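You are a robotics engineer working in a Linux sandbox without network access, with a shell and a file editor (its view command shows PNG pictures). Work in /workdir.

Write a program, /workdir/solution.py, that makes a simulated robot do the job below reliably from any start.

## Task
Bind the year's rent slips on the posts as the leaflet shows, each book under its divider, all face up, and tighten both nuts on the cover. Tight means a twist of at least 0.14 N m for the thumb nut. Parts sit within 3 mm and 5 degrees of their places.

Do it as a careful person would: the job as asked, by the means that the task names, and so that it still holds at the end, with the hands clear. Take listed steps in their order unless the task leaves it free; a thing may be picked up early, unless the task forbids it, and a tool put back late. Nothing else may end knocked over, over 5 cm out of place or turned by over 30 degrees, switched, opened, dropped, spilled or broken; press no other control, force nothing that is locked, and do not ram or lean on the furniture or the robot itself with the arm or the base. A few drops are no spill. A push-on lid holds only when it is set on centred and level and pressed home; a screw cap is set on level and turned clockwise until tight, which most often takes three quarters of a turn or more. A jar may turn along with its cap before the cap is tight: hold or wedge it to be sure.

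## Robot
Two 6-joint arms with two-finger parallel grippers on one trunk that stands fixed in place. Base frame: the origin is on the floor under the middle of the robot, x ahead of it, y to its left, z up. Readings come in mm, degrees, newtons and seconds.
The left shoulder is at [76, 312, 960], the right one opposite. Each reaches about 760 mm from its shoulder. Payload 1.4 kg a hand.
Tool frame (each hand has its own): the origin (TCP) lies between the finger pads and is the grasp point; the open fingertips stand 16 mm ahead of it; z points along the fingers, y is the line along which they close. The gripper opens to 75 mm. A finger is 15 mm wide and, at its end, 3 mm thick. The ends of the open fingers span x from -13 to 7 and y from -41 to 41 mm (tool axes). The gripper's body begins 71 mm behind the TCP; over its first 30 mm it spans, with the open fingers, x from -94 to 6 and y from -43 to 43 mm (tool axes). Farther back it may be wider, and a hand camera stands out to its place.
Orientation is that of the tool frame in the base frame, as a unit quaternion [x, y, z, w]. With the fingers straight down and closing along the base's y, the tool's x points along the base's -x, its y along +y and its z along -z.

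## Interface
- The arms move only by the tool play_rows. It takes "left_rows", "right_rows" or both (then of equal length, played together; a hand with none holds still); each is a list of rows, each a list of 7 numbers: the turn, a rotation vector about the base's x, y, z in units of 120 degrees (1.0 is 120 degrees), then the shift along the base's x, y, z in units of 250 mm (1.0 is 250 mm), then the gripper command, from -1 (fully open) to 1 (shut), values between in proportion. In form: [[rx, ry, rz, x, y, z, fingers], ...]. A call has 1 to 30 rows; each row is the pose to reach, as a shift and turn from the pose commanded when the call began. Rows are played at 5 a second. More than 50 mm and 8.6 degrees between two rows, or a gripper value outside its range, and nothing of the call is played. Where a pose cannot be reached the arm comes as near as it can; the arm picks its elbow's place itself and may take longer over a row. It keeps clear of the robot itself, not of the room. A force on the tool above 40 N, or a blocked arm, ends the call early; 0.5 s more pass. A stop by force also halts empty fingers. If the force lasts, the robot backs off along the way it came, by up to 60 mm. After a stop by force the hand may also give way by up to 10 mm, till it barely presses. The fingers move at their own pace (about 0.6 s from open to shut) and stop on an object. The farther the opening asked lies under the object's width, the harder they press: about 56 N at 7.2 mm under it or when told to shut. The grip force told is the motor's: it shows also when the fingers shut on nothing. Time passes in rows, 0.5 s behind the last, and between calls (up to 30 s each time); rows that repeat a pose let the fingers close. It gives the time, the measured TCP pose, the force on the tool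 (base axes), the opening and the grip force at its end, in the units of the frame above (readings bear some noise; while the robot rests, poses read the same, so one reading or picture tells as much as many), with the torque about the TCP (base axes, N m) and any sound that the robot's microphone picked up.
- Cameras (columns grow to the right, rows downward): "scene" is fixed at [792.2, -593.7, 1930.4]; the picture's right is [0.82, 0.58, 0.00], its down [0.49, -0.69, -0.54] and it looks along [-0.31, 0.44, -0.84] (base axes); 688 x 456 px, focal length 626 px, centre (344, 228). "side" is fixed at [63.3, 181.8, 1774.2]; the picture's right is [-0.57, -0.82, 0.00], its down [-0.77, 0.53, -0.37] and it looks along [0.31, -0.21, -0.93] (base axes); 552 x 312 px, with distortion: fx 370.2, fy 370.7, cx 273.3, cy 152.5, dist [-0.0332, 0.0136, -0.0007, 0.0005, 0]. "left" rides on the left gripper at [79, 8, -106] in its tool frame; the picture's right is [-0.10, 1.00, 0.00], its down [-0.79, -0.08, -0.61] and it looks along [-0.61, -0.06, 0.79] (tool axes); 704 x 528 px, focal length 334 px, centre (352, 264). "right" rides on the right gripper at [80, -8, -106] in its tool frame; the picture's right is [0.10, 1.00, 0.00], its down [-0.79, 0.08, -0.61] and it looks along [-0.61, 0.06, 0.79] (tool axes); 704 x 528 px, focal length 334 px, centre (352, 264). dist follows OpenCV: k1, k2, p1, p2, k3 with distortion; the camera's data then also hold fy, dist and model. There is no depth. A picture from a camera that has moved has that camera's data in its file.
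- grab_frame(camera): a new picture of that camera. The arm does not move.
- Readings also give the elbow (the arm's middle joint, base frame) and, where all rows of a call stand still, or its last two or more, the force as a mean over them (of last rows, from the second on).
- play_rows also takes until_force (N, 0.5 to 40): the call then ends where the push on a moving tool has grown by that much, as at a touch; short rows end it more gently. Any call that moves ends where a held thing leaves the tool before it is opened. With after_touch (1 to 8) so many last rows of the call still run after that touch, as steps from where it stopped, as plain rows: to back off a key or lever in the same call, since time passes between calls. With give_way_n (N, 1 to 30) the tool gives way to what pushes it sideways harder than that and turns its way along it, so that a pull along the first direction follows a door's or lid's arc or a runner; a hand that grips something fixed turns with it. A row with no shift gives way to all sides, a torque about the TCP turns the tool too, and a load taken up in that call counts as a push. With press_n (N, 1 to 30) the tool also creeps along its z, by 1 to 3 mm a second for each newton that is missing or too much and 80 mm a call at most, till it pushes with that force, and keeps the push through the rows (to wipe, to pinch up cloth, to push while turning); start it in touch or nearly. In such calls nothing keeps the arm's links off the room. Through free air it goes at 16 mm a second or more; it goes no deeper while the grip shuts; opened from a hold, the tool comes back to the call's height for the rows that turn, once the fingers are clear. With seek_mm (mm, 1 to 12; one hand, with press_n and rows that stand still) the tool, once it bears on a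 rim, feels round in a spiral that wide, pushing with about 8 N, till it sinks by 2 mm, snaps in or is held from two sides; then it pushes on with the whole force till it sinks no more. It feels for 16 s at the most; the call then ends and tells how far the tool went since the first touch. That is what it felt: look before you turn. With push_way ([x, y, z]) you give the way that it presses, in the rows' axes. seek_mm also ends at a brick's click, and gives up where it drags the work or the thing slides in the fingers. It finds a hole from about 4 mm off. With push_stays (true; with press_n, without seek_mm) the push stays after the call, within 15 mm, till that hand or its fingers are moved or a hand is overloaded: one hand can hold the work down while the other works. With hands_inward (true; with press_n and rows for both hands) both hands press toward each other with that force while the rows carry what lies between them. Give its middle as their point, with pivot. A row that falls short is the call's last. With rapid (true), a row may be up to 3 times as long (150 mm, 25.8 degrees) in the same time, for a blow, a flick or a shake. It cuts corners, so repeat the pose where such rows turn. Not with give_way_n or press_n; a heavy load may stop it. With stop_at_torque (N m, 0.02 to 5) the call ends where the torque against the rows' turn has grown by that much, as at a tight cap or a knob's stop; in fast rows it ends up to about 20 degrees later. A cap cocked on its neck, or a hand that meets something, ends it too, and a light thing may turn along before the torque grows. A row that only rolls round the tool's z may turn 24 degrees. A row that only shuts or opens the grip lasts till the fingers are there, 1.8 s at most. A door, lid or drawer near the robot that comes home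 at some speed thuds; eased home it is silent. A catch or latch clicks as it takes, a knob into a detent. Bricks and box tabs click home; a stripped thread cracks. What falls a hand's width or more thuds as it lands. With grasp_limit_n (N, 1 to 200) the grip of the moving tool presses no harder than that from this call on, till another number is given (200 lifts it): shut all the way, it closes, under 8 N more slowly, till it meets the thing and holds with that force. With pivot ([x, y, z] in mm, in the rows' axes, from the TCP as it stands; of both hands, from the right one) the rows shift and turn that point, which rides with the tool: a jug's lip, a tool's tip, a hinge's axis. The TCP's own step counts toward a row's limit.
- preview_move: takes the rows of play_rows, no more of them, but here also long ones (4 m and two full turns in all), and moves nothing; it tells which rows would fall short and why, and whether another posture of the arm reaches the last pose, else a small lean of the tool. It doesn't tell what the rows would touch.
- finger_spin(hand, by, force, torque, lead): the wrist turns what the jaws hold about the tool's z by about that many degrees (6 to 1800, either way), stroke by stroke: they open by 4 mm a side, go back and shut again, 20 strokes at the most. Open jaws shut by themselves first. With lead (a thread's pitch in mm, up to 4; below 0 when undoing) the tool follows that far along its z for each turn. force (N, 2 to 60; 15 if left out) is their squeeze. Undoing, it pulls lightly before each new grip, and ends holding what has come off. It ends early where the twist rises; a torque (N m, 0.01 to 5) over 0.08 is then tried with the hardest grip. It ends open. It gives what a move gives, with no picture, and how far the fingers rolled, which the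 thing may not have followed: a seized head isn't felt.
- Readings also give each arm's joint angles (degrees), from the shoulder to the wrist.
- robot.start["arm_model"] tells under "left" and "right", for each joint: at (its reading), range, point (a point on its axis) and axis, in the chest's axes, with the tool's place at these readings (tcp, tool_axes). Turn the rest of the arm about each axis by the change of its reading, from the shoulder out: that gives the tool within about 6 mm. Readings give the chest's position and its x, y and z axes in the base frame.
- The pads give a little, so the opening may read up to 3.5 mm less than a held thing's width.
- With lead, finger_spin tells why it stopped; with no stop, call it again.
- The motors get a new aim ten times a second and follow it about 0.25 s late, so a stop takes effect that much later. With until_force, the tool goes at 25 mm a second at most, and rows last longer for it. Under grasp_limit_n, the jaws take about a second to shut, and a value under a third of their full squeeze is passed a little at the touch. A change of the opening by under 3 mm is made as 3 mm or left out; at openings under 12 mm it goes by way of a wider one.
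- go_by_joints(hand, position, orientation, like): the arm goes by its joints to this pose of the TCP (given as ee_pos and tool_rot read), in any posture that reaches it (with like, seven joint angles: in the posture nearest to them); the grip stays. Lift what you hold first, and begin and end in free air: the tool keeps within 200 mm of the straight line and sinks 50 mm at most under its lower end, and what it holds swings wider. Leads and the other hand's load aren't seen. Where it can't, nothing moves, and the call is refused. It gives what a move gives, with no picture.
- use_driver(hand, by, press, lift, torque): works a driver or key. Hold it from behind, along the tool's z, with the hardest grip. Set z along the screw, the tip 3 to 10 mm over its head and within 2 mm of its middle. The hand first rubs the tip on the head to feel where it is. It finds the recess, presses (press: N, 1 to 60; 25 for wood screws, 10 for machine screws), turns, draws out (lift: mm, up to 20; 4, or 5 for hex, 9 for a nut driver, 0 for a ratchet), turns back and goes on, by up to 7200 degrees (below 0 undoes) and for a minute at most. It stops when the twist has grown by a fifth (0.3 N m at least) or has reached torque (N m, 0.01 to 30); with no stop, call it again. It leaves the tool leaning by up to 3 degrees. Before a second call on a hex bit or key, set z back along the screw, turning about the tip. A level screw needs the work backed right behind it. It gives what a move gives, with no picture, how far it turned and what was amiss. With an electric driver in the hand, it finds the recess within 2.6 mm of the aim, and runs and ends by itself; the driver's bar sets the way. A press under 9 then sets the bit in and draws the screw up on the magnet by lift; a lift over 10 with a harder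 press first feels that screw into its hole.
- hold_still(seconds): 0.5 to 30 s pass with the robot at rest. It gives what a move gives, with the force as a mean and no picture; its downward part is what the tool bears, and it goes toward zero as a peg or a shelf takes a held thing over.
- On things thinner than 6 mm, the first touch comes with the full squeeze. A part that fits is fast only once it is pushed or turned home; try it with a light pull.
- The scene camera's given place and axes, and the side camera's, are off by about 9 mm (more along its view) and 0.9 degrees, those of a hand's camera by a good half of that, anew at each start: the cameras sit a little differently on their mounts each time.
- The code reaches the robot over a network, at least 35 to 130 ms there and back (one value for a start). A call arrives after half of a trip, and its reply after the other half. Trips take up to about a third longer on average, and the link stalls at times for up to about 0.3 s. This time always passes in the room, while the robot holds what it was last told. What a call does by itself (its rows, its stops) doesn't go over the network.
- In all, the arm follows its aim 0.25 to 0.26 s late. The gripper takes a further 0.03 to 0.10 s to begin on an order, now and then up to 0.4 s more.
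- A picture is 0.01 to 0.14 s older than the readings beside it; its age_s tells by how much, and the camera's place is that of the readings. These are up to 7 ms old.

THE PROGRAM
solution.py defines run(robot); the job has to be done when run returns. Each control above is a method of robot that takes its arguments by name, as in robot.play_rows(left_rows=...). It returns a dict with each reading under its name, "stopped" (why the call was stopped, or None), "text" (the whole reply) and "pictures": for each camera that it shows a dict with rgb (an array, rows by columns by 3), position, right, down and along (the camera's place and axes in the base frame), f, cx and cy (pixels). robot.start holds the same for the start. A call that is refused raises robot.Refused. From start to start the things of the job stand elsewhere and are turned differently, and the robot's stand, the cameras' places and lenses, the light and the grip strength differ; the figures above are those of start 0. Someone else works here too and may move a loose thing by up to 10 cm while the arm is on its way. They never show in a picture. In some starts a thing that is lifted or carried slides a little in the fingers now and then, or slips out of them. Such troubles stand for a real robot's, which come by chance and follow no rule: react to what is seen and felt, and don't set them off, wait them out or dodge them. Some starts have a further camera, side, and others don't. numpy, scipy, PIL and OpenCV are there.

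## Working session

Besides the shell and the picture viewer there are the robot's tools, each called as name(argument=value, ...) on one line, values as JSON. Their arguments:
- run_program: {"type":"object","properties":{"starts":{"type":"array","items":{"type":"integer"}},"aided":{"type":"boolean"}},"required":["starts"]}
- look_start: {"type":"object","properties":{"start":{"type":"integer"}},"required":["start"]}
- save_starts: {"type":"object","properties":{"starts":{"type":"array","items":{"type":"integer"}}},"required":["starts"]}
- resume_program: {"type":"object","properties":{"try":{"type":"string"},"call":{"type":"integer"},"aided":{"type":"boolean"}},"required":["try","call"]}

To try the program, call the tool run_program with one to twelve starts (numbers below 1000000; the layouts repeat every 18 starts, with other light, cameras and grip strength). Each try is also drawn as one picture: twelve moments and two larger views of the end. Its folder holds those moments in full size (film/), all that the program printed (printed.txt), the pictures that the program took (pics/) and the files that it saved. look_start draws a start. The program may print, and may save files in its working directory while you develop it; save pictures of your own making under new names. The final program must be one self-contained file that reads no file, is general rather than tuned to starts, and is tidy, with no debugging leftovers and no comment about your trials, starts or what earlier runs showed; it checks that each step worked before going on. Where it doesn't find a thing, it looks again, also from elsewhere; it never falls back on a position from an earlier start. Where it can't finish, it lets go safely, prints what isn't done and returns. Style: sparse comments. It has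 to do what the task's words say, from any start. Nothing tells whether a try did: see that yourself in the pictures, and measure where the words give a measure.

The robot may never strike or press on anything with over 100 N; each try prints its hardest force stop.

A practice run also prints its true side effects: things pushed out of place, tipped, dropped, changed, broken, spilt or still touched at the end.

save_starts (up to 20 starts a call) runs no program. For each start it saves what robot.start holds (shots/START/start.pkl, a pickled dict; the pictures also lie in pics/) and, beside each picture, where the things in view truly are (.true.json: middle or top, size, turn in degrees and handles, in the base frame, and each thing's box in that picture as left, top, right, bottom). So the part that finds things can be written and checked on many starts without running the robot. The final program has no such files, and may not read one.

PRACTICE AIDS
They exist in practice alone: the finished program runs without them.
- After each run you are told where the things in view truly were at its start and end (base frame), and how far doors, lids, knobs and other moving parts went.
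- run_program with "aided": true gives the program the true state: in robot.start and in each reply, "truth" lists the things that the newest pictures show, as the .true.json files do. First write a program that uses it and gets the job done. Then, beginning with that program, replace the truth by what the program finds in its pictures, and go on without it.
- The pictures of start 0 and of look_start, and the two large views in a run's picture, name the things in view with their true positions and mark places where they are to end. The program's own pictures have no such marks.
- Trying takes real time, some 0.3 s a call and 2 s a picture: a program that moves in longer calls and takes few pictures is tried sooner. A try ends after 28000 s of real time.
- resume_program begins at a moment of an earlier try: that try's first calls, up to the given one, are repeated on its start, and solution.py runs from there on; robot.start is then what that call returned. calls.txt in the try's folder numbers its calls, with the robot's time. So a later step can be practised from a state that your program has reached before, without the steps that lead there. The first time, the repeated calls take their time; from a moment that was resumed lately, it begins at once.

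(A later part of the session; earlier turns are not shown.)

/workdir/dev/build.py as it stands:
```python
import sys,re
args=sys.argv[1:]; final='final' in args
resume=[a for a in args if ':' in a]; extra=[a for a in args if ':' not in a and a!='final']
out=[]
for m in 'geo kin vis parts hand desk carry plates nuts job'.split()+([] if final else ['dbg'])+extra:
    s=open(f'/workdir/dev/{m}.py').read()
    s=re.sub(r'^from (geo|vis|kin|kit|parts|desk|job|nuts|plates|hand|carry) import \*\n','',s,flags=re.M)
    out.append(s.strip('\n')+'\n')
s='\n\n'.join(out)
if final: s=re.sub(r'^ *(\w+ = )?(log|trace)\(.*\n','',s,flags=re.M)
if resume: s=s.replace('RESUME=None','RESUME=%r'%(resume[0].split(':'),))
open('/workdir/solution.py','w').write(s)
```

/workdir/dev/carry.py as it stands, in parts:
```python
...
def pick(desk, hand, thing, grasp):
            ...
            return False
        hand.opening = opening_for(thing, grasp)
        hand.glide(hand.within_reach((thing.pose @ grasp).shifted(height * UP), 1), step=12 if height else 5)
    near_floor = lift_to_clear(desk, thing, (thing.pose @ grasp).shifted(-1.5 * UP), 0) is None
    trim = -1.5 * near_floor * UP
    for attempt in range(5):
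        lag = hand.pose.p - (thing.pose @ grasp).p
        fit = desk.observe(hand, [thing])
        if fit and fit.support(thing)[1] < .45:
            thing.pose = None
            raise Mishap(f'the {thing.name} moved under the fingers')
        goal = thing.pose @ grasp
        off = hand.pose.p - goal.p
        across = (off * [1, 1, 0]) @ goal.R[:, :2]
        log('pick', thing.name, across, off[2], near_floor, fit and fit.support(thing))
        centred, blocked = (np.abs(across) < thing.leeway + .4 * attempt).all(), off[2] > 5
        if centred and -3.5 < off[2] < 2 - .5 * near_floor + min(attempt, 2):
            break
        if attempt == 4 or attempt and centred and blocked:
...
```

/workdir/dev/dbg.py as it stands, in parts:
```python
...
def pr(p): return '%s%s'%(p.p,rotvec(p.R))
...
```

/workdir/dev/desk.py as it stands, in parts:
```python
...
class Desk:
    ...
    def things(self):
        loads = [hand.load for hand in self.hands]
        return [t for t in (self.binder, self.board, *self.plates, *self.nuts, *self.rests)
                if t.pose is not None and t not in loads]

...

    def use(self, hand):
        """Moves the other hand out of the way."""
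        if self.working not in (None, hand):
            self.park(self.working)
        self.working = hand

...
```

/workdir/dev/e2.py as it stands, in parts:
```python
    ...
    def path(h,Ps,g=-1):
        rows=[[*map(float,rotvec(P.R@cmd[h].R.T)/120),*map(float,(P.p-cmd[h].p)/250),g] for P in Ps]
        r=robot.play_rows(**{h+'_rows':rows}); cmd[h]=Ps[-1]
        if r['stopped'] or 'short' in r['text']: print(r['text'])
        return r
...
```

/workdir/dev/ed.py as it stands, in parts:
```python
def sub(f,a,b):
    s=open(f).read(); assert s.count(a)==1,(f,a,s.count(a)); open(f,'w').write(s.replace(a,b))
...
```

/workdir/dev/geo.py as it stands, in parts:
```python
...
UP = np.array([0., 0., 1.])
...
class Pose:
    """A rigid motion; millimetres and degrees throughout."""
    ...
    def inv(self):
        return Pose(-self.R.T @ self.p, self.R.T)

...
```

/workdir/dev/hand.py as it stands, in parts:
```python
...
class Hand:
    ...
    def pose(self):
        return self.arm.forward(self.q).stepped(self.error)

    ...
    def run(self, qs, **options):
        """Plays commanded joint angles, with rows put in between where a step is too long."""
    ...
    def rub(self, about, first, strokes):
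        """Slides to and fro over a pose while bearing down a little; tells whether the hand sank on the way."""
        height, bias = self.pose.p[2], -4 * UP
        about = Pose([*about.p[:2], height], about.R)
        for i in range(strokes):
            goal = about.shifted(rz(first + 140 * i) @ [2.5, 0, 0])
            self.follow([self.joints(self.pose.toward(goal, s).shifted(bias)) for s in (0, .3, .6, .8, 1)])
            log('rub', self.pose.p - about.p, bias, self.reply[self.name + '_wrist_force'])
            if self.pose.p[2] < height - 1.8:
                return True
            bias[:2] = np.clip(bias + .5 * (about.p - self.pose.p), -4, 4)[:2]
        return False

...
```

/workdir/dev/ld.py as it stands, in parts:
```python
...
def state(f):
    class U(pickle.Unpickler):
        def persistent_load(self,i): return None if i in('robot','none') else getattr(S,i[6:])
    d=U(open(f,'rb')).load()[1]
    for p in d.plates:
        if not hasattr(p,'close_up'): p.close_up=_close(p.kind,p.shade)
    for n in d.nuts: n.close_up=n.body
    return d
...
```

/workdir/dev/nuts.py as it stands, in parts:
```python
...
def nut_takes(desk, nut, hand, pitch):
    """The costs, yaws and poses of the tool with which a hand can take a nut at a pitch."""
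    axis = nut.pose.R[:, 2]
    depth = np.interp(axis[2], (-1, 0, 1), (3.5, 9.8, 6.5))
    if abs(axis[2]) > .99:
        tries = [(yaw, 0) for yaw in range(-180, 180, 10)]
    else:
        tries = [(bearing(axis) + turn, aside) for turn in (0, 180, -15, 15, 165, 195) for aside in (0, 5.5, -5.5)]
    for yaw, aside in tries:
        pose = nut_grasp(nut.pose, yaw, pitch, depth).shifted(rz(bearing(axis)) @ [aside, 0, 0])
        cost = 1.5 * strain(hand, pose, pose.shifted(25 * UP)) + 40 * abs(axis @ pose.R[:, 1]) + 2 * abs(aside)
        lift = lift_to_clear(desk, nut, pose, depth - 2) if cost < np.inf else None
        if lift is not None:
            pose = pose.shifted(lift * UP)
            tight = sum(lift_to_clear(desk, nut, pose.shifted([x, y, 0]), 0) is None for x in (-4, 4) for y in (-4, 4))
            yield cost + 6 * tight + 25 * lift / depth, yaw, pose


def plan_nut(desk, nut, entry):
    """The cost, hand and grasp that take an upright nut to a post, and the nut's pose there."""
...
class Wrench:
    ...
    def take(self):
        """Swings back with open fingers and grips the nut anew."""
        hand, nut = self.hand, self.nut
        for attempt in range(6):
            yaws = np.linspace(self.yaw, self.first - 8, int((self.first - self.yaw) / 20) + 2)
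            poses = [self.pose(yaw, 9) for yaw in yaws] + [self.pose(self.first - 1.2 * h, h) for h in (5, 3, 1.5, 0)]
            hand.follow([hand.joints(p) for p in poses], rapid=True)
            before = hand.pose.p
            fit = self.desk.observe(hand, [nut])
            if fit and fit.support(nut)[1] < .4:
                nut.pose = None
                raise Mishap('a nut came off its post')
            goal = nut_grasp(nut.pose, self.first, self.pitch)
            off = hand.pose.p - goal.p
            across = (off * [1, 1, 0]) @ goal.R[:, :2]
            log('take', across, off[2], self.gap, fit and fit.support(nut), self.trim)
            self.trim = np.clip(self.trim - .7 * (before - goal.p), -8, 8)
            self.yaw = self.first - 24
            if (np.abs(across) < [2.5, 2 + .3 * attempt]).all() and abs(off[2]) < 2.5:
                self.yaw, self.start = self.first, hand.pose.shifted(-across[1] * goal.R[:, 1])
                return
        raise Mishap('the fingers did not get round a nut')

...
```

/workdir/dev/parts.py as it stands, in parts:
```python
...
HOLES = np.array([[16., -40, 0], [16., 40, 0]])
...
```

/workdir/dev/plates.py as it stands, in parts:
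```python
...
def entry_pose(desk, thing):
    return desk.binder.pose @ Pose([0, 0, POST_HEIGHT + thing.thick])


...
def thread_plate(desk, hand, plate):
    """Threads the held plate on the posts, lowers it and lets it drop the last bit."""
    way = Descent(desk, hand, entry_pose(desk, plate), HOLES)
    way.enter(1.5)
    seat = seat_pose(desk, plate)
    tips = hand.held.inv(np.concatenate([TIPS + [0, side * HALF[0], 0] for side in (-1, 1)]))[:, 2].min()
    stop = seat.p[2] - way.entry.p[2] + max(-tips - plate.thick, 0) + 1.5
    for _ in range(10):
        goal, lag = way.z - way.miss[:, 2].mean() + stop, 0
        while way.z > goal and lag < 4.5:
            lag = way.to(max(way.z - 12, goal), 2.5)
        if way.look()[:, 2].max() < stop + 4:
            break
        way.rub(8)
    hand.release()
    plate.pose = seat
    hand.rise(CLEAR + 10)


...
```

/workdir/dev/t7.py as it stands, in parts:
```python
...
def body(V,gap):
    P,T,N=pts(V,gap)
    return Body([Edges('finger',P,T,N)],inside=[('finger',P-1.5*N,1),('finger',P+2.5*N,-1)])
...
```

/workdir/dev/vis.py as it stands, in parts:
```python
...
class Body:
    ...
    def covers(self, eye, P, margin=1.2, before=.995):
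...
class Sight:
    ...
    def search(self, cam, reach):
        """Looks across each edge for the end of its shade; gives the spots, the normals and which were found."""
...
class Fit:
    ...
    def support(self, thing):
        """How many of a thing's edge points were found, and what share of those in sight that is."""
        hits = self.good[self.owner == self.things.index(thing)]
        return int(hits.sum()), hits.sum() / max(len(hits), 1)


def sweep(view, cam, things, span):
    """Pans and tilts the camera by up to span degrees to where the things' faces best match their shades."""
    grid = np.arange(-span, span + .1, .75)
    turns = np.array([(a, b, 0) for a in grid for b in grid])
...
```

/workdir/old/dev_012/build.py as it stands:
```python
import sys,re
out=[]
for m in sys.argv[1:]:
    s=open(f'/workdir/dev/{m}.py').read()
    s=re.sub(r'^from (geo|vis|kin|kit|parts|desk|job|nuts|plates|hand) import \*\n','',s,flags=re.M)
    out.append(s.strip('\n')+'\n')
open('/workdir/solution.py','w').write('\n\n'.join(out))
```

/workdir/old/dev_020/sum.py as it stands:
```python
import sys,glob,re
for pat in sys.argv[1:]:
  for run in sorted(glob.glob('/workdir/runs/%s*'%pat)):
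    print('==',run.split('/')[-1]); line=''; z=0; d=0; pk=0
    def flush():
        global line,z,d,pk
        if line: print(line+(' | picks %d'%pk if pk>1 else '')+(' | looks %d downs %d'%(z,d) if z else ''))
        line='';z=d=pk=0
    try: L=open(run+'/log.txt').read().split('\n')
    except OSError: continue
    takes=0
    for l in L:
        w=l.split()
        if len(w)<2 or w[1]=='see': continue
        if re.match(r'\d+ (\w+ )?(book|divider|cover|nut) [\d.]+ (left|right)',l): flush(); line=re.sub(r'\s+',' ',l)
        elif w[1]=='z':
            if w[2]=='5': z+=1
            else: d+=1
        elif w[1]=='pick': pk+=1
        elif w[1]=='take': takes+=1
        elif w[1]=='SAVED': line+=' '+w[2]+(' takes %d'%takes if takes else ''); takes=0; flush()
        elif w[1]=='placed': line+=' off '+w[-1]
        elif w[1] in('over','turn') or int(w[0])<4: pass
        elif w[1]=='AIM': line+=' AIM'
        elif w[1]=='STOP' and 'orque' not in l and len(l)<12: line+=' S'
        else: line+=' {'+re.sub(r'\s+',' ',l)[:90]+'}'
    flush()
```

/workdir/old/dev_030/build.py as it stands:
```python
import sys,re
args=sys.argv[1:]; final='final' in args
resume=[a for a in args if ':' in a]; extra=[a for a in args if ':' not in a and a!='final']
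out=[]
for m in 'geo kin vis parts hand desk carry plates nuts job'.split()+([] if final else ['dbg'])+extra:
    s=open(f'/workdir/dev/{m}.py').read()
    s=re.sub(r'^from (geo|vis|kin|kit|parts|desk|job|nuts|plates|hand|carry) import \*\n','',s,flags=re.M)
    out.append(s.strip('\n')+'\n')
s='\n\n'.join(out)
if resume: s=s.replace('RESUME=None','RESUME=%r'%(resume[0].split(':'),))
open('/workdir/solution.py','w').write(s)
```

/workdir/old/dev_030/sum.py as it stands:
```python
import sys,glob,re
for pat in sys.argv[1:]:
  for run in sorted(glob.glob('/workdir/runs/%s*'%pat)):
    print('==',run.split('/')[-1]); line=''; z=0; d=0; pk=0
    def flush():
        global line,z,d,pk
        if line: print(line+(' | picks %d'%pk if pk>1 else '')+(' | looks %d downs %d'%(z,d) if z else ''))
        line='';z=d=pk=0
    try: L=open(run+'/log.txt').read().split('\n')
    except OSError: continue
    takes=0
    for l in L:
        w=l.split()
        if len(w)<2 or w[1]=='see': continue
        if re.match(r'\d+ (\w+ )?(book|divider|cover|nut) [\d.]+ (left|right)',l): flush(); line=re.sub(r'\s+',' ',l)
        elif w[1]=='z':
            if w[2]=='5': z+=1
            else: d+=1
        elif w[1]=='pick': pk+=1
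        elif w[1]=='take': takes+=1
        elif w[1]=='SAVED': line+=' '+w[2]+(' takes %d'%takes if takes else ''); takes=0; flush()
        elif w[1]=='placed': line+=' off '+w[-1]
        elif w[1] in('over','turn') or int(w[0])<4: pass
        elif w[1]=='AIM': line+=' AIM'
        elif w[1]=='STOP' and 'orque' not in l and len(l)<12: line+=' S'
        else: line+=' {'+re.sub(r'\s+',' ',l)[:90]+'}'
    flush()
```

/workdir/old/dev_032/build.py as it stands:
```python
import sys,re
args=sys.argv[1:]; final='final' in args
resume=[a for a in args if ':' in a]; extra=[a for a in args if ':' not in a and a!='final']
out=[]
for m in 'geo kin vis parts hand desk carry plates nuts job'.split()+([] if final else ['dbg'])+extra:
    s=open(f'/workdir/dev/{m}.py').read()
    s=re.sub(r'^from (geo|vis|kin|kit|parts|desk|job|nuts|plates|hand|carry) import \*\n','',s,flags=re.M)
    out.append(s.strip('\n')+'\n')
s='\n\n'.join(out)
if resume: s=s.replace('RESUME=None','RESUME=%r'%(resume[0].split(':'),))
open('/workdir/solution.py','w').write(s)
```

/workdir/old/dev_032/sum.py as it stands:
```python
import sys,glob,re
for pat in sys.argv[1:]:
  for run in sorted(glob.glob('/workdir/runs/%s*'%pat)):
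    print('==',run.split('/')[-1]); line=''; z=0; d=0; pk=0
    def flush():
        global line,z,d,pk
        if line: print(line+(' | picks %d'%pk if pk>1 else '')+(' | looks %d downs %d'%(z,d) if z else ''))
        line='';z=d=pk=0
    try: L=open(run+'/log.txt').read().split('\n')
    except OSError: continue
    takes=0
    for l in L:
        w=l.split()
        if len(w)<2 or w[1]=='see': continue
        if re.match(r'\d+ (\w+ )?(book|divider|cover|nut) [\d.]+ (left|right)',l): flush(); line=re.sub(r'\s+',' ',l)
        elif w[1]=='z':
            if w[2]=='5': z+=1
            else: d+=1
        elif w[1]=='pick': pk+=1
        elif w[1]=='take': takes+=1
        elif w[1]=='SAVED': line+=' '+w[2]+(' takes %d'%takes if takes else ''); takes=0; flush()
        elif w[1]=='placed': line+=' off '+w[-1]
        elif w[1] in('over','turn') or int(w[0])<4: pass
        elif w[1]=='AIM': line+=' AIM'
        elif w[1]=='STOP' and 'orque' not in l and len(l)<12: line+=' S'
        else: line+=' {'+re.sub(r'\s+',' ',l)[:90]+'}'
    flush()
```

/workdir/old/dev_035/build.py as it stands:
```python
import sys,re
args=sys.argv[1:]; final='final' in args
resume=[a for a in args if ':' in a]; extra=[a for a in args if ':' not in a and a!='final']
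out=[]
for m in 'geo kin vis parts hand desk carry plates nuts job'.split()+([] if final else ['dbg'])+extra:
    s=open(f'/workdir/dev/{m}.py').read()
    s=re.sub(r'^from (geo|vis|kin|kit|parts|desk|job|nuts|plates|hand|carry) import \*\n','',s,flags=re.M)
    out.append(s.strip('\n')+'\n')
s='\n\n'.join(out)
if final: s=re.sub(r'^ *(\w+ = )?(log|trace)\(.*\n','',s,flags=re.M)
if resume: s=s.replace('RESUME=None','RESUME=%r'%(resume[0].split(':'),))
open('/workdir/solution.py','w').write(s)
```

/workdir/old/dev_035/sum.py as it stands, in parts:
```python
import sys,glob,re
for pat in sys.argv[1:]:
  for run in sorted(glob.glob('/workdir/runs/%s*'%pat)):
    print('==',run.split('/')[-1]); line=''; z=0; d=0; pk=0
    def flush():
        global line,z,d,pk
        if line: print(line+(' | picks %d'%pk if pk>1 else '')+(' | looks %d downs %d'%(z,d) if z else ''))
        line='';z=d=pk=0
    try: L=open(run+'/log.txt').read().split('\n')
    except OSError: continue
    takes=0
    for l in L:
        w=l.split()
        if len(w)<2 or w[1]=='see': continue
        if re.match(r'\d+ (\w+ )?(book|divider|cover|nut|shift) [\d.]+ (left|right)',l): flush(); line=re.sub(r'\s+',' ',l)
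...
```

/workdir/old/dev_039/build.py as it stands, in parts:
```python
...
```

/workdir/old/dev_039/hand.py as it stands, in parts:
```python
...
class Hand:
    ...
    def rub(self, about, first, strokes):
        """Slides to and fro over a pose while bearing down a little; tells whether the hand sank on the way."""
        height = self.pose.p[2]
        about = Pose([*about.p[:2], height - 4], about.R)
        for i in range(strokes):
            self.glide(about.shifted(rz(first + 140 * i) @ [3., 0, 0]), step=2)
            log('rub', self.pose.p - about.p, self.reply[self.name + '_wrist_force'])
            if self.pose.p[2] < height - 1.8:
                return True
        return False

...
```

```bash
cd /workdir && cat runs/040*/log.txt | cut -c1-150; python3 dev/build.py 039_start12:state080 e17
```

```text
186 miss [  0.7   0.1 -12.2   0.6   0.1 -12.2]
187 rub [ 0.7  0.4  1.7] [-0. -0. -4.] [3.8, 0.5, 2.2]
188 rub [ 1.6 -1.7  0.9] [-0.3 -0.2 -4. ] [-3.2, -0.1, 4.4]
189 rub [ 0.2  1.   0.6] [-1.1  0.6 -4. ] [-3.1, -2.6, 3.5]
190 rub [ 1.3 -1.7  0.4] [-1.2  0.1 -4. ] [0.2, 0.5, 5.3]
191 rub [ 0.7  1.   0.4] [-1.9  1.  -4. ] [-3.4, -2.8, 3.6]
192 rub [ 0.6  1.3  0.8] [-2.3  0.5 -4. ] [4.8, 0.2, 2.0]
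193 rub [ 1.3 -1.1  0.1] [-2.6 -0.2 -4. ] [-3.9, 0.6, 0.8]
194 rub [ 0.1  1.7  0.1] [-3.3  0.4 -4. ] [-3.2, -2.0, 3.6]
195   see n=374 sh=0.97 err=[ 0.8 -1.8  1.5 -0.2 -0.1 -0.1] held 0.86 [-1.5  0.1 11. ][ 120.8 -120.3  -13.9]
195 miss [  0.4   0.5 -13.5   0.9   0.5 -11.6]
196 rub [ 2.1 -1.7  0.3] [-0. -0. -4.] [3.7, 1.4, 2.0]
197 rub [ 1.1  0.1 -0.4] [-1.1  0.8 -4. ] [-3.5, -3.4, 2.5]
198 rub [ 0.8  0.6 -0.3] [-1.6  0.8 -4. ] [3.5, -1.2, 4.1]
199 rub [ 1.8 -2.3 -0.8] [-2.1  0.5 -4. ] [-3.8, -0.8, 1.7]
200 rub [ 0.4  0.9 -0.7] [-3.   1.6 -4. ] [-4.4, -3.4, 3.2]
201 rub [-0.3 -0.7 -1.8] [-3.2  1.2 -4. ] [4.1, 0.8, -0.4]
202 rub [ 0.  -1.9 -6. ] [-3.1  1.6 -4. ] [-4.8, -1.1, 0.4]
203   see n=344 sh=0.95 err=[ 0.1  0.1  1.2 -0.2 -0.1  0.1] held 0.88 [-1.5  0.1 11. ][ 121.1 -120.7  -13.2]
203 miss [ -1.    0.4 -20.   -0.8   0.4 -17.4]
```

resume_program(try="039_start12", call=80)

```text
start 12: the program ran to its end; ended at 135 s after 8 calls; force stops 0; side effects: rent divider0 is still touched; picture: runs/041_start12/film.png
truly, at the start (base frame, mm): yellow slip book middle [537.0, 75.0, 757.0], turned -88.0 degrees; yellow divider middle [321.0, -400.0, 754.0], turned -91.0 degrees; green slip book middle [321.0, -81.0, 757.0], turned -92.0 degrees; green divider middle [537.0, -400.0, 754.0], turned -88.0 degrees; blue slip book middle [321.0, -239.0, 757.0], turned -89.0 degrees; blue divider middle [429.0, 70.0, 754.0], turned -92.0 degrees; red slip book middle [429.0, -395.0, 757.0], turned -91.0 degrees; red divider middle [321.0, 70.0, 754.0], turned -89.0 degrees; binder cover middle [541.0, -90.0, 755.0], turned -90.0 degrees; thumb nut middle [573.0, -194.0, 751.0], turned 173.0 degrees; thumb nut middle [381.0, -181.0, 751.0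], turned -153.0 degrees; post binder middle [437.0, -160.0, 777.0], turned -90.0 degrees; binder work board middle [429.0, -160.0, 741.0], turned -90.0 degrees
truly, at the end (base frame, mm): yellow slip book middle [437.0, -160.0, 755.0], turned -90.0 degrees; yellow divider middle [437.0, -165.0, 792.0], turned -90.0 degrees; green slip book middle [321.0, -81.0, 757.0], turned -92.0 degrees; green divider middle [537.0, -400.0, 754.0], turned -88.0 degrees; blue slip book middle [321.0, -239.0, 757.0], turned -89.0 degrees; blue divider middle [429.0, 70.0, 754.0], turned -92.0 degrees; red slip book middle [429.0, -395.0, 757.0], turned -91.0 degrees; red divider middle [321.0, 70.0, 754.0], turned -89.0 degrees; binder cover middle [541.0, -90.0, 755.0], turned -90.0 degrees; thumb nut middle [573.0, -194.0, 751.0], turned 173.0 degrees; thumb nut middle [381.0, -181.0, 751.0], turned -153.0 degrees; post binder middle [437.0, -160.0, 777.0], turned -90.0 degrees; binder work board middle [429.0, -160.0, 741.0], turned -90.0 degrees; rent binder leaflet middle [730.0, -124.0, 863.0], turned -95.0 degrees
```

```bash
cd /workdir && cat runs/041*/log.txt | cut -c1-150
```

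```text
80 miss [  0.5   0.8 -11.8   0.4   0.8 -11.8]
81 rub [ 1.2 -1.1  0.3] [-0. -0. -4.] [3.6, 1.4, 0.8]
82 rub [ 0.8  1.2 -0.3] [-0.6  0.6 -4. ] [-4.1, -2.8, 3.5]
83 rub [ 0.7  1.3  0.2] [-1. -0. -4.] [4.0, 0.4, -0.8]
84 rub [ 1.3 -1.4 -0. ] [-1.4 -0.7 -4. ] [-4.3, 0.3, 3.7]
85 rub [-0.5  1.2 -2.8] [-2.   0.1 -4. ] [-2.9, -2.3, 1.2]
86   see n=715 sh=1.00 err=[ 0.6 -0.6  0.6 -0.1 -0.1 -0.1] held 0.89 [-1.2  0.   6.4][-125.1 -125.1    5. ]
86 miss [ -0.    0.9 -13.6  -0.4   0.9 -14.9]
87 rub [ 0.7 -2.2 -4.5] [-0. -0. -4.] [-0.3, 0.0, 0.7]
88   see n=688 sh=0.99 err=[-0.1  1.2  0.6 -0.1 -0.1  0.1] held 0.87 [-1.2  0.   6.4][-125.1 -125.1    4.9]
88 miss [  0.1  -0.4 -17.9  -0.1  -0.4 -19.2]
```

```bash
cd /workdir && python3 - <<'E'
import sys; sys.path.insert(0,'dev')
from ed import *
sub('dev/hand.py','[2.5, 0, 0])\n            self.follow','[3., 0, 0])\n            self.follow')
sub('dev/hand.py','bias + .5 * (about.p - self.pose.p), -4, 4)','bias + .7 * (about.p - self.pose.p), -4.5, 4.5)')
sub('dev/plates.py','way.rub(8)','way.rub(12)')
sub('dev/vis.py','''        return int(hits.sum()), hits.sum() / max(len(hits), 1)
''','''        return int(hits.sum()), hits.sum() / max(len(hits), 1)

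    def denies(self, thing):
        """Whether a thing should show in the picture, and does not."""
        return (self.owner == self.things.index(thing)).sum() > 20 and self.support(thing)[1] < .42
''')
sub('dev/carry.py','''        if fit and fit.support(thing)[1] < .45:
            thing.pose = None
''','''        if fit and fit.denies(thing):
            hand.failed.append(thing.pose @ grasp)
            thing.pose = None
''')
sub('dev/nuts.py','''if fit and fit.support(nut)[1] < .4:''','''if fit and fit.denies(nut):''')
sub('dev/desk.py','''    def use(self, hand):''','''    def screened(self, thing, eye):
        """What share of a thing other things hide from an eye."""
        P = thing.pose(thing.corners)
        return np.any([t.body.covers(t.pose.inv(eye), t.pose.inv(P + UP), 4.) for t in self.things if t is not thing], 0).mean()

    def use(self, hand):''')
sub('dev/nuts.py','''            yield cost + 6 * tight + 25 * lift / depth, yaw, pose''','''            unseen = sum(desk.screened(nut, pose(hand.mount.p) + h * UP) for h in (0, 70))
            yield cost + 6 * tight + 25 * lift / depth + 15 * unseen, yaw, pose''')
E
python3 dev/build.py; cat > dev/t40.py <<'E'
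from ld import *
import time
d=state('/workdir/runs/039_start31/state386.pkl'); nut=d.nuts[1]
for h in d.hands:
    print(h.name,[(y,round(c)) for c,y,p in nut_takes(d,nut,h,-25)])
t=time.time(); b=plan_nut(d,nut,entry_pose(d,nut)@Pose(HOLES[1])); print(b[0],b[1].name,pr(nut.pose@b[2]),time.time()-t)
print([d.screened(nut,(nut.pose@b[2])(b[1].mount.p)+h*UP) for h in (0,22,70)])
E
cd dev; python3 t40.py
```

```text
left [(-80, 17), (-70, 4), (-60, 20), (-50, 26), (-40, 27), (-30, 25), (-20, 19), (-10, 10), (20, 38)]
right [(-60, 27), (-50, 27), (-40, 24), (-30, 19), (-20, 9), (-10, 8), (20, 25), (30, 8), (40, 2), (50, 2), (60, 8), (70, 2), (80, 8), (90, 3), (100, 4), (110, 5), (120, 10)]
18.733747392610546 left [495.92 -38.08 763.73][ 90.8  129.67 -20.13] 0.44364428520202637
[np.float64(0.0), np.float64(0.0), np.float64(0.0)]
```

run_program(starts=[49,20,24,25,34,32])

```text
start 49: the program ran to its end; ended at 808 s after 502 calls; force stops 0; side effects: none; picture: runs/042_start49/film.png
truly, at the start (base frame, mm): yellow slip book middle [537.0, 275.0, 757.0], turned -88.0 degrees; yellow divider middle [321.0, -200.0, 754.0], turned -91.0 degrees; green slip book middle [321.0, 119.0, 757.0], turned -92.0 degrees; green divider middle [537.0, -200.0, 754.0], turned -88.0 degrees; blue slip book middle [321.0, -39.0, 757.0], turned -89.0 degrees; blue divider middle [429.0, 270.0, 754.0], turned -92.0 degrees; red slip book middle [429.0, -195.0, 757.0], turned -91.0 degrees; red divider middle [321.0, 270.0, 754.0], turned -89.0 degrees; binder cover middle [541.0, 110.0, 755.0], turned -90.0 degrees; thumb nut middle [494.0, -53.0, 751.0], turned -94.0 degrees; thumb nut middle [562.0, -44.0, 751.0], turned 178.0 degrees; post binder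 middle [437.0, 40.0, 777.0], turned -90.0 degrees; binder work board middle [429.0, 40.0, 741.0], turned -90.0 degrees
truly, at the end (base frame, mm): yellow slip book middle [437.0, 40.0, 755.0], turned -90.0 degrees; yellow divider middle [437.0, 35.0, 760.0], turned -91.0 degrees; green slip book middle [437.0, 40.0, 766.0], turned -91.0 degrees; green divider middle [437.0, 35.0, 771.0], turned -91.0 degrees; blue slip book middle [437.0, 40.0, 777.0], turned -91.0 degrees; blue divider middle [437.0, 35.0, 782.0], turned -90.0 degrees; red slip book middle [437.0, 40.0, 788.0], turned -91.0 degrees; red divider middle [437.0, 35.0, 793.0], turned -91.0 degrees; binder cover middle [437.0, 40.0, 797.0], turned -91.0 degrees; thumb nut middle [453.0, 80.0, 806.0], turned -141.0 degrees; thumb nut middle [453.0, 0.0, 806.0], turned 164.0 degrees

start 20: the program ran to its end; ended at 806 s after 469 calls; force stops 0; side effects: none; picture: runs/042_start20/film.png
truly, at the start (base frame, mm): yellow slip book middle [537.0, 275.0, 757.0], turned -88.0 degrees; yellow divider middle [321.0, -200.0, 754.0], turned -91.0 degrees; green slip book middle [321.0, 119.0, 757.0], turned -92.0 degrees; green divider middle [537.0, -200.0, 754.0], turned -88.0 degrees; blue slip book middle [321.0, -39.0, 757.0], turned -89.0 degrees; blue divider middle [429.0, 270.0, 754.0], turned -92.0 degrees; red slip book middle [429.0, -195.0, 757.0], turned -91.0 degrees; red divider middle [321.0, 270.0, 754.0], turned -89.0 degrees; binder cover middle [541.0, 110.0, 755.0], turned -90.0 degrees; thumb nut middle [432.0, -101.0, 751.0], turned 49.0 degrees; thumb nut middle [496.0, -76.0, 751.0], turned 69.0 degrees; post binder middle [437.0, 40.0, 777.0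], turned -90.0 degrees; binder work board middle [429.0, 40.0, 741.0], turned -90.0 degrees
truly, at the end (base frame, mm): yellow slip book middle [437.0, 40.0, 755.0], turned -91.0 degrees; yellow divider middle [437.0, 35.0, 760.0], turned -91.0 degrees; green slip book middle [437.0, 40.0, 766.0], turned -91.0 degrees; green divider middle [437.0, 35.0, 771.0], turned -91.0 degrees; blue slip book middle [437.0, 40.0, 777.0], turned -91.0 degrees; blue divider middle [437.0, 36.0, 782.0], turned -90.0 degrees; red slip book middle [436.0, 41.0, 788.0], turned -90.0 degrees; red divider middle [437.0, 35.0, 793.0], turned -90.0 degrees; binder cover middle [437.0, 40.0, 797.0], turned -90.0 degrees; thumb nut middle [453.0, 0.0, 806.0], turned 23.0 degrees; thumb nut middle [453.0, 80.0, 806.0], turned 42.0 degrees

start 24: the program ran to its end; ended at 655 s after 416 calls; force stops 0; side effects: none; picture: runs/042_start24/film.png
truly, at the start (base frame, mm): yellow slip book middle [537.0, 175.0, 757.0], turned -88.0 degrees; yellow divider middle [321.0, -300.0, 754.0], turned -91.0 degrees; green slip book middle [321.0, 19.0, 757.0], turned -92.0 degrees; green divider middle [537.0, -300.0, 754.0], turned -88.0 degrees; blue slip book middle [321.0, -139.0, 757.0], turned -89.0 degrees; blue divider middle [429.0, 170.0, 754.0], turned -92.0 degrees; red slip book middle [429.0, -295.0, 757.0], turned -91.0 degrees; red divider middle [321.0, 170.0, 754.0], turned -89.0 degrees; binder cover middle [541.0, 10.0, 755.0], turned -90.0 degrees; thumb nut middle [377.0, -112.0, 751.0], turned -21.0 degrees; thumb nut middle [560.0, -121.0, 751.0], turned -173.0 degrees; post binder middle [437.0, -60.0, 777.0], turned -90.0 degrees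; binder work board middle [429.0, -60.0, 741.0], turned -90.0 degrees
truly, at the end (base frame, mm): yellow slip book middle [437.0, -59.0, 755.0], turned -90.0 degrees; yellow divider middle [437.0, -65.0, 760.0], turned -90.0 degrees; green slip book middle [437.0, -61.0, 766.0], turned -90.0 degrees; green divider middle [436.0, -66.0, 771.0], turned -90.0 degrees; blue slip book middle [436.0, -60.0, 776.0], turned -90.0 degrees; blue divider middle [436.0, -64.0, 782.0], turned -90.0 degrees; red slip book middle [437.0, -59.0, 787.0], turned -90.0 degrees; red divider middle [437.0, -66.0, 793.0], turned -90.0 degrees; binder cover middle [437.0, -60.0, 797.0], turned -90.0 degrees; thumb nut middle [377.0, -112.0, 751.0], turned -21.0 degrees; thumb nut middle [560.0, -121.0, 751.0], turned -173.0 degrees
Trying again: the cover slipped out of the fingers.
Trying again: the cover did not go on.
Stopped: the nut was not found. Not done: tightening the right nut, tightening the left nut.

start 25: the program ran to its end; ended at 843 s after 487 calls; force stops 0; side effects: none; picture: runs/042_start25/film.png
truly, at the start (base frame, mm): yellow slip book middle [537.0, 125.0, 757.0], turned -88.0 degrees; yellow divider middle [321.0, -350.0, 754.0], turned -91.0 degrees; green slip book middle [321.0, -31.0, 757.0], turned -92.0 degrees; green divider middle [537.0, -350.0, 754.0], turned -88.0 degrees; blue slip book middle [321.0, -189.0, 757.0], turned -89.0 degrees; blue divider middle [429.0, 120.0, 754.0], turned -92.0 degrees; red slip book middle [429.0, -345.0, 757.0], turned -91.0 degrees; red divider middle [321.0, 120.0, 754.0], turned -89.0 degrees; binder cover middle [541.0, -40.0, 755.0], turned -90.0 degrees; thumb nut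 middle [382.0, -225.0, 751.0], turned -38.0 degrees; thumb nut middle [444.0, -223.0, 751.0], turned 17.0 degrees; post binder middle [437.0, -110.0, 777.0], turned -90.0 degrees; binder work board middle [429.0, -110.0, 741.0], turned -90.0 degrees
truly, at the end (base frame, mm): yellow slip book middle [437.0, -109.0, 755.0], turned -91.0 degrees; yellow divider middle [436.0, -115.0, 760.0], turned -91.0 degrees; green slip book middle [437.0, -110.0, 766.0], turned -91.0 degrees; green divider middle [436.0, -115.0, 771.0], turned -91.0 degrees; blue slip book middle [437.0, -109.0, 777.0], turned -91.0 degrees; blue divider middle [437.0, -115.0, 782.0], turned -90.0 degrees; red slip book middle [437.0, -110.0, 788.0], turned -91.0 degrees; red divider middle [437.0, -115.0, 793.0], turned -91.0 degrees; binder cover middle [437.0, -110.0, 797.0], turned -91.0 degrees; thumb nut middle [453.0, -150.0, 806.0], turned -77.0 degrees; thumb nut middle [453.0, -70.0, 806.0], turned -17.0 degrees; post binder middle [437.0, -110.0, 777.0], turned -90.0 degrees; binder work board middle [429.0, -110.0, 741.0], turned -90.0 degrees
Trying again: the yellow book slipped out of the fingers.

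start 34: the program ran to its end; ended at 933 s after 573 calls; force stops 0; side effects: none; picture: runs/042_start34/film.png
truly, at the start (base frame, mm): yellow slip book middle [537.0, 175.0, 757.0], turned -88.0 degrees; yellow divider middle [321.0, -300.0, 754.0], turned -91.0 degrees; green slip book middle [321.0, 19.0, 757.0], turned -92.0 degrees; green divider middle [537.0, -300.0, 754.0], turned -88.0 degrees; blue slip book middle [321.0, -139.0, 757.0], turned -89.0 degrees; blue divider middle [429.0, 170.0, 754.0], turned -92.0 degrees; red slip book middle [429.0, -295.0, 757.0], turned -91.0 degrees; red divider middle [321.0, 170.0, 754.0], turned -89.0 degrees; binder cover middle [541.0, 10.0, 755.0], turned -90.0 degrees; thumb nut middle [403.0, -197.0, 751.0], turned 51.0 degrees; thumb nut middle [492.0, -188.0, 751.0], turned -144.0 degrees; post binder middle [437.0, -60.0, 777.0], turned -90.0 degrees; binder work board middle [429.0, -60.0, 741.0], turned -90.0 degrees; rent binder leaflet middle [733.0, 5.0, 863.0], turned -90.0 degrees
truly, at the end (base frame, mm): yellow slip book middle [437.0, -60.0, 755.0], turned -91.0 degrees; yellow divider middle [437.0, -65.0, 760.0], turned -90.0 degrees; green slip book middle [437.0, -60.0, 766.0], turned -90.0 degrees; green divider middle [437.0, -65.0, 771.0], turned -90.0 degrees; blue slip book middle [437.0, -60.0, 777.0], turned -91.0 degrees; blue divider middle [437.0, -65.0, 782.0], turned -91.0 degrees; red slip book middle [437.0, -60.0, 788.0], turned -91.0 degrees; red divider middle [437.0, -65.0, 793.0], turned -91.0 degrees; binder cover middle [437.0, -60.0, 797.0], turned -91.0 degrees; thumb nut middle [453.0, -20.0, 806.0], turned 27.0 degrees; thumb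 nut middle [453.0, -100.0, 806.0], turned -172.0 degrees

start 32: the program ran to its end; ended at 985 s after 578 calls; force stops 0; side effects: none; picture: runs/042_start32/film.png
truly, at the start (base frame, mm): yellow slip book middle [587.0, 275.0, 757.0], turned -88.0 degrees; yellow divider middle [371.0, -200.0, 754.0], turned -91.0 degrees; green slip book middle [371.0, 119.0, 757.0], turned -92.0 degrees; green divider middle [587.0, -200.0, 754.0], turned -88.0 degrees; blue slip book middle [371.0, -39.0, 757.0], turned -89.0 degrees; blue divider middle [479.0, 270.0, 754.0], turned -92.0 degrees; red slip book middle [479.0, -195.0, 757.0], turned -91.0 degrees; red divider middle [371.0, 270.0, 754.0], turned -89.0 degrees; binder cover middle [591.0, 110.0, 755.0], turned -90.0 degrees; thumb nut middle [628.0, 8.0, 751.0], turned -46.0 degrees; thumb nut middle [547.0, -63.0, 751.0], turned -107.0 degrees; post binder middle [487.0, 40.0, 777.0], turned -90.0 degrees; binder work board middle [479.0, 40.0, 741.0], turned -90.0 degrees
truly, at the end (base frame, mm): yellow slip book middle [487.0, 39.0, 755.0], turned -91.0 degrees; yellow divider middle [487.0, 35.0, 760.0], turned -91.0 degrees; green slip book middle [487.0, 40.0, 766.0], turned -90.0 degrees; green divider middle [487.0, 34.0, 771.0], turned -91.0 degrees; blue slip book middle [487.0, 39.0, 777.0], turned -90.0 degrees; blue divider middle [488.0, 34.0, 782.0], turned -90.0 degrees; red slip book middle [487.0, 39.0, 788.0], turned -90.0 degrees; red divider middle [487.0, 35.0, 793.0], turned -90.0 degrees; binder cover middle [488.0, 40.0, 797.0], turned -90.0 degrees; thumb nut middle [503.0, 79.0, 806.0], turned -47.0 degrees; thumb nut middle [503.0,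 -1.0, 806.0], turned -126.0 degrees
```

```bash
cd /workdir && cat > dev/sum2.py <<'E'
import subprocess,sys,re
out=subprocess.run(['python3','/workdir/dev/sum.py']+sys.argv[1:],capture_output=True,text=True).stdout
for l in out.split('\n'):
    m=re.search(r'looks (\d+) downs (\d+)',l); t=re.search(r'takes (\d+)',l)
    odd=l.startswith('==') or '~~~' in l or 'MISHAP' in l or 'press' in l or 'picks' in l or 'locate' in l or 'shift' in l or 'SOUND' in l or 'STOP' in l or (m and int(m[1])>4) or (t and (int(t[1])>20 or 3<int(t[1])<10)) or (' None' in l and 't=' not in l)
    if odd: print(re.sub(r'~{4,}',lambda m:' ~%d'%len(m[0]),l)[:330])
E
python3 dev/sum2.py 042
```

```text
== 042_start20
== 042_start24
112 blue book 11.53 right [-0. -1.6 3.8][-124.7 124.7 5.4] None ~5 high [ 0.8  0.5] t=204 | looks 2 downs 4
170 red book 14.78 right [-0. -1.6 3.8][-124.7 124.7 5.4] None ~10 high [ 0.6  0.3] t=307 | looks 4 downs 5
238 cover 23.80 right [ 0. -17.8 5.7][-119.3 -119.3 -15.7] None {248 STOP stopped in row 4 (right hand): the held thing left the tool;} {248 MISHAP the cover slipped out of the fingers} {251 locate cover 0.85 [ 537. 28. 758.]} {253 inspect cover 170.13889 [ 100.9 59.7 7.5][-0. 0.7 2. ] 0.65}
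253 cover 20.56 right [ 0. -5.2 5.9][-116.4 -116.4 -20.5] None ~5 {312 MISHAP the cover did not go on} | looks 20 downs 1
 {347 locate nut 0.82 [336. -41. 757.]} {354 locate nut 0.92 [378. -83. 757.]} {360 locate nut 0.63 [549. -2. 757.]} {366 locate nut 0.65 [ 294. 118. 757.]} {372 locate nut 0.80 [ 537. 7. 757.]} AIM AIM {382 locate nut 0.77 [ 531. -191. 757.]} AIM {387 inspect nut 0 None None} {390 locate nut 0.51 [ 552. -311. 757.]} {398 locate
== 042_start25
10 yellow book 56.40 left [-0. 20.9 4.7][113.4 113.4 -25.1] None {20 STOP stopped in row 5 (left hand): the held thing left the tool; } {20 MISHAP the yellow book slipped out of the fingers} {23 locate yellow book 0.46 [ 426. -323. 761.]} AIM {29 inspect yellow book 0 None None} {31 locate yellow book 0.96 [ 531. 130. 761.]} {33
33 yellow book 54.06 left [-0. 20.9 4.7][113.4 113.4 -25.1] None ~4 high [ 1.1  1.3] t=108 | looks 3 downs 3
89 green book 9.48 right [-0. -1.6 3.8][-124.7 124.7 5.4] None ~4 high [ 1.6  1.1] t=196 | looks 4 downs 6
194 red book 7.83 right [-0. 1.6 3.8][124.7 124.7 -5.4] None high [ 0.2  0.2] t=335 | looks 6 downs 2
270 nut 8.62 right [ 2.9 3.2 6.6][158.1 69.5 -20.8] {289 wrench right -15 123.00 -87.00} t=598 takes 12 | picks 2 | looks 1 downs 1
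365 nut 11.32 right [ 2.5 -3.5 6.6][-153.2 78.2 20.2] AIM {387 wrench right -15 132.40 -77.60} t=800 takes 12 | picks 2 | looks 2 downs 1
== 042_start32
14 yellow book 33.26 left [ 0. 1.1 2.9][ 124.7 -124.7 5.4] None high [ 2.1  1.4] {39 press 11.44 left [ 508.4 70.8 778.3][119. 119.6 -15.7]} ~8 high [ 1.6  2.3] t=89 | looks 2 downs 2
77 green book 15.96 left [ 0. 1.1 2.9][ 124.7 -124.7 5.4] None ~12 high [ 1.4  0.6] t=181 | looks 2 downs 4
134 green divider 18.93 left [ 0. 1.1 6.4][ 124.7 -124.7 5.4] None~~~ high [ 1.4  0.6] t=257 | looks 2 downs 5
189 blue divider 16.52 left [ 0. 1.1 6.4][ 124.7 -124.7 5.4] None high [ 2.6  1. ] {212 press 8.86 left [ 508.7 65.9 802.1][ 127.6 -127. 0. ]} ~8 high [ 1.2  0.4] t=346 | looks 2 downs 2
== 042_start34
45 yellow divider 14.52 right [ 0. -1.1 6.4][-124.7 -124.7 -5.4] None~~ high [ 1.2  2.1] {74 press 6.52 right [441.9 -78.8 780.9][-121.6 122.5 10.6]} ~8 high [ 5.7  3. ] {87 press 6.58 right [442.9 -80. 783.6][-121.6 122.5 10.6]} ~8 high [ 5.4  2.5] {100 press 6.57 right [443.2 -79.9 783.2][-121.6 122.5 10.6]} ~8 high [ 2.1  1.7
141 green divider 14.34 right [ 0. -1.1 6.4][-124.7 -124.7 -5.4] None high [ 2.   1.5] {163 press 5.64 right [442.1 -76.5 791.6][-124.3 125.1 5.4]} ~8 high [ 3.9  1.5] {176 press 5.63 right [442.7 -78. 792.6][-124.3 125.1 5.4]} ~8 high [ 1.1  0.4] t=274 | looks 1 downs 2
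189 blue book 11.56 right [ 0. -1.1 2.9][-124.7 -124.7 -5.4] None ~9 high [ 0.7  1.4] t=324 | looks 3 downs 4
 {416 locate nut 0.95 [ 315. -383. 757.]} AIM {423 locate nut 0.47 [ 303. 202. 757.]} AIM {431 locate nut 0.76 [ 381. -203. 757.]} {433 inspect nut 70.0 [ -34.8 -137.8 7.1][ 0. -2.1 -3.8] 2.08}
433 nut 15.00 right [ 4. 2.5 6.7][165.3 47.6 -29.2]~~~ {461 wrench right -15 142.59 -73.41} t=880 takes 13 | picks 2 | looks 3 downs 2
 {532 wrench right -15 133.72 -82.28} t=906 takes 5
== 042_start49
10 yellow book 14.96 left [-0. 3. 4.3][122. 122. -10.7] None ~10 high [ 1.1  1.6] t=73 | looks 2 downs 4
49 yellow divider 23.77 left [-0. 19.6 8.2][116.4 116.4 -20.5] None AIM ~7 high [ 0.5  0.4] t=117 | looks 2 downs 4
84 green book 13.43 left [-0. 3. 4.3][122. 122. -10.7] None ~12 high [ 0.8  1.2] t=174 | looks 4 downs 5
```

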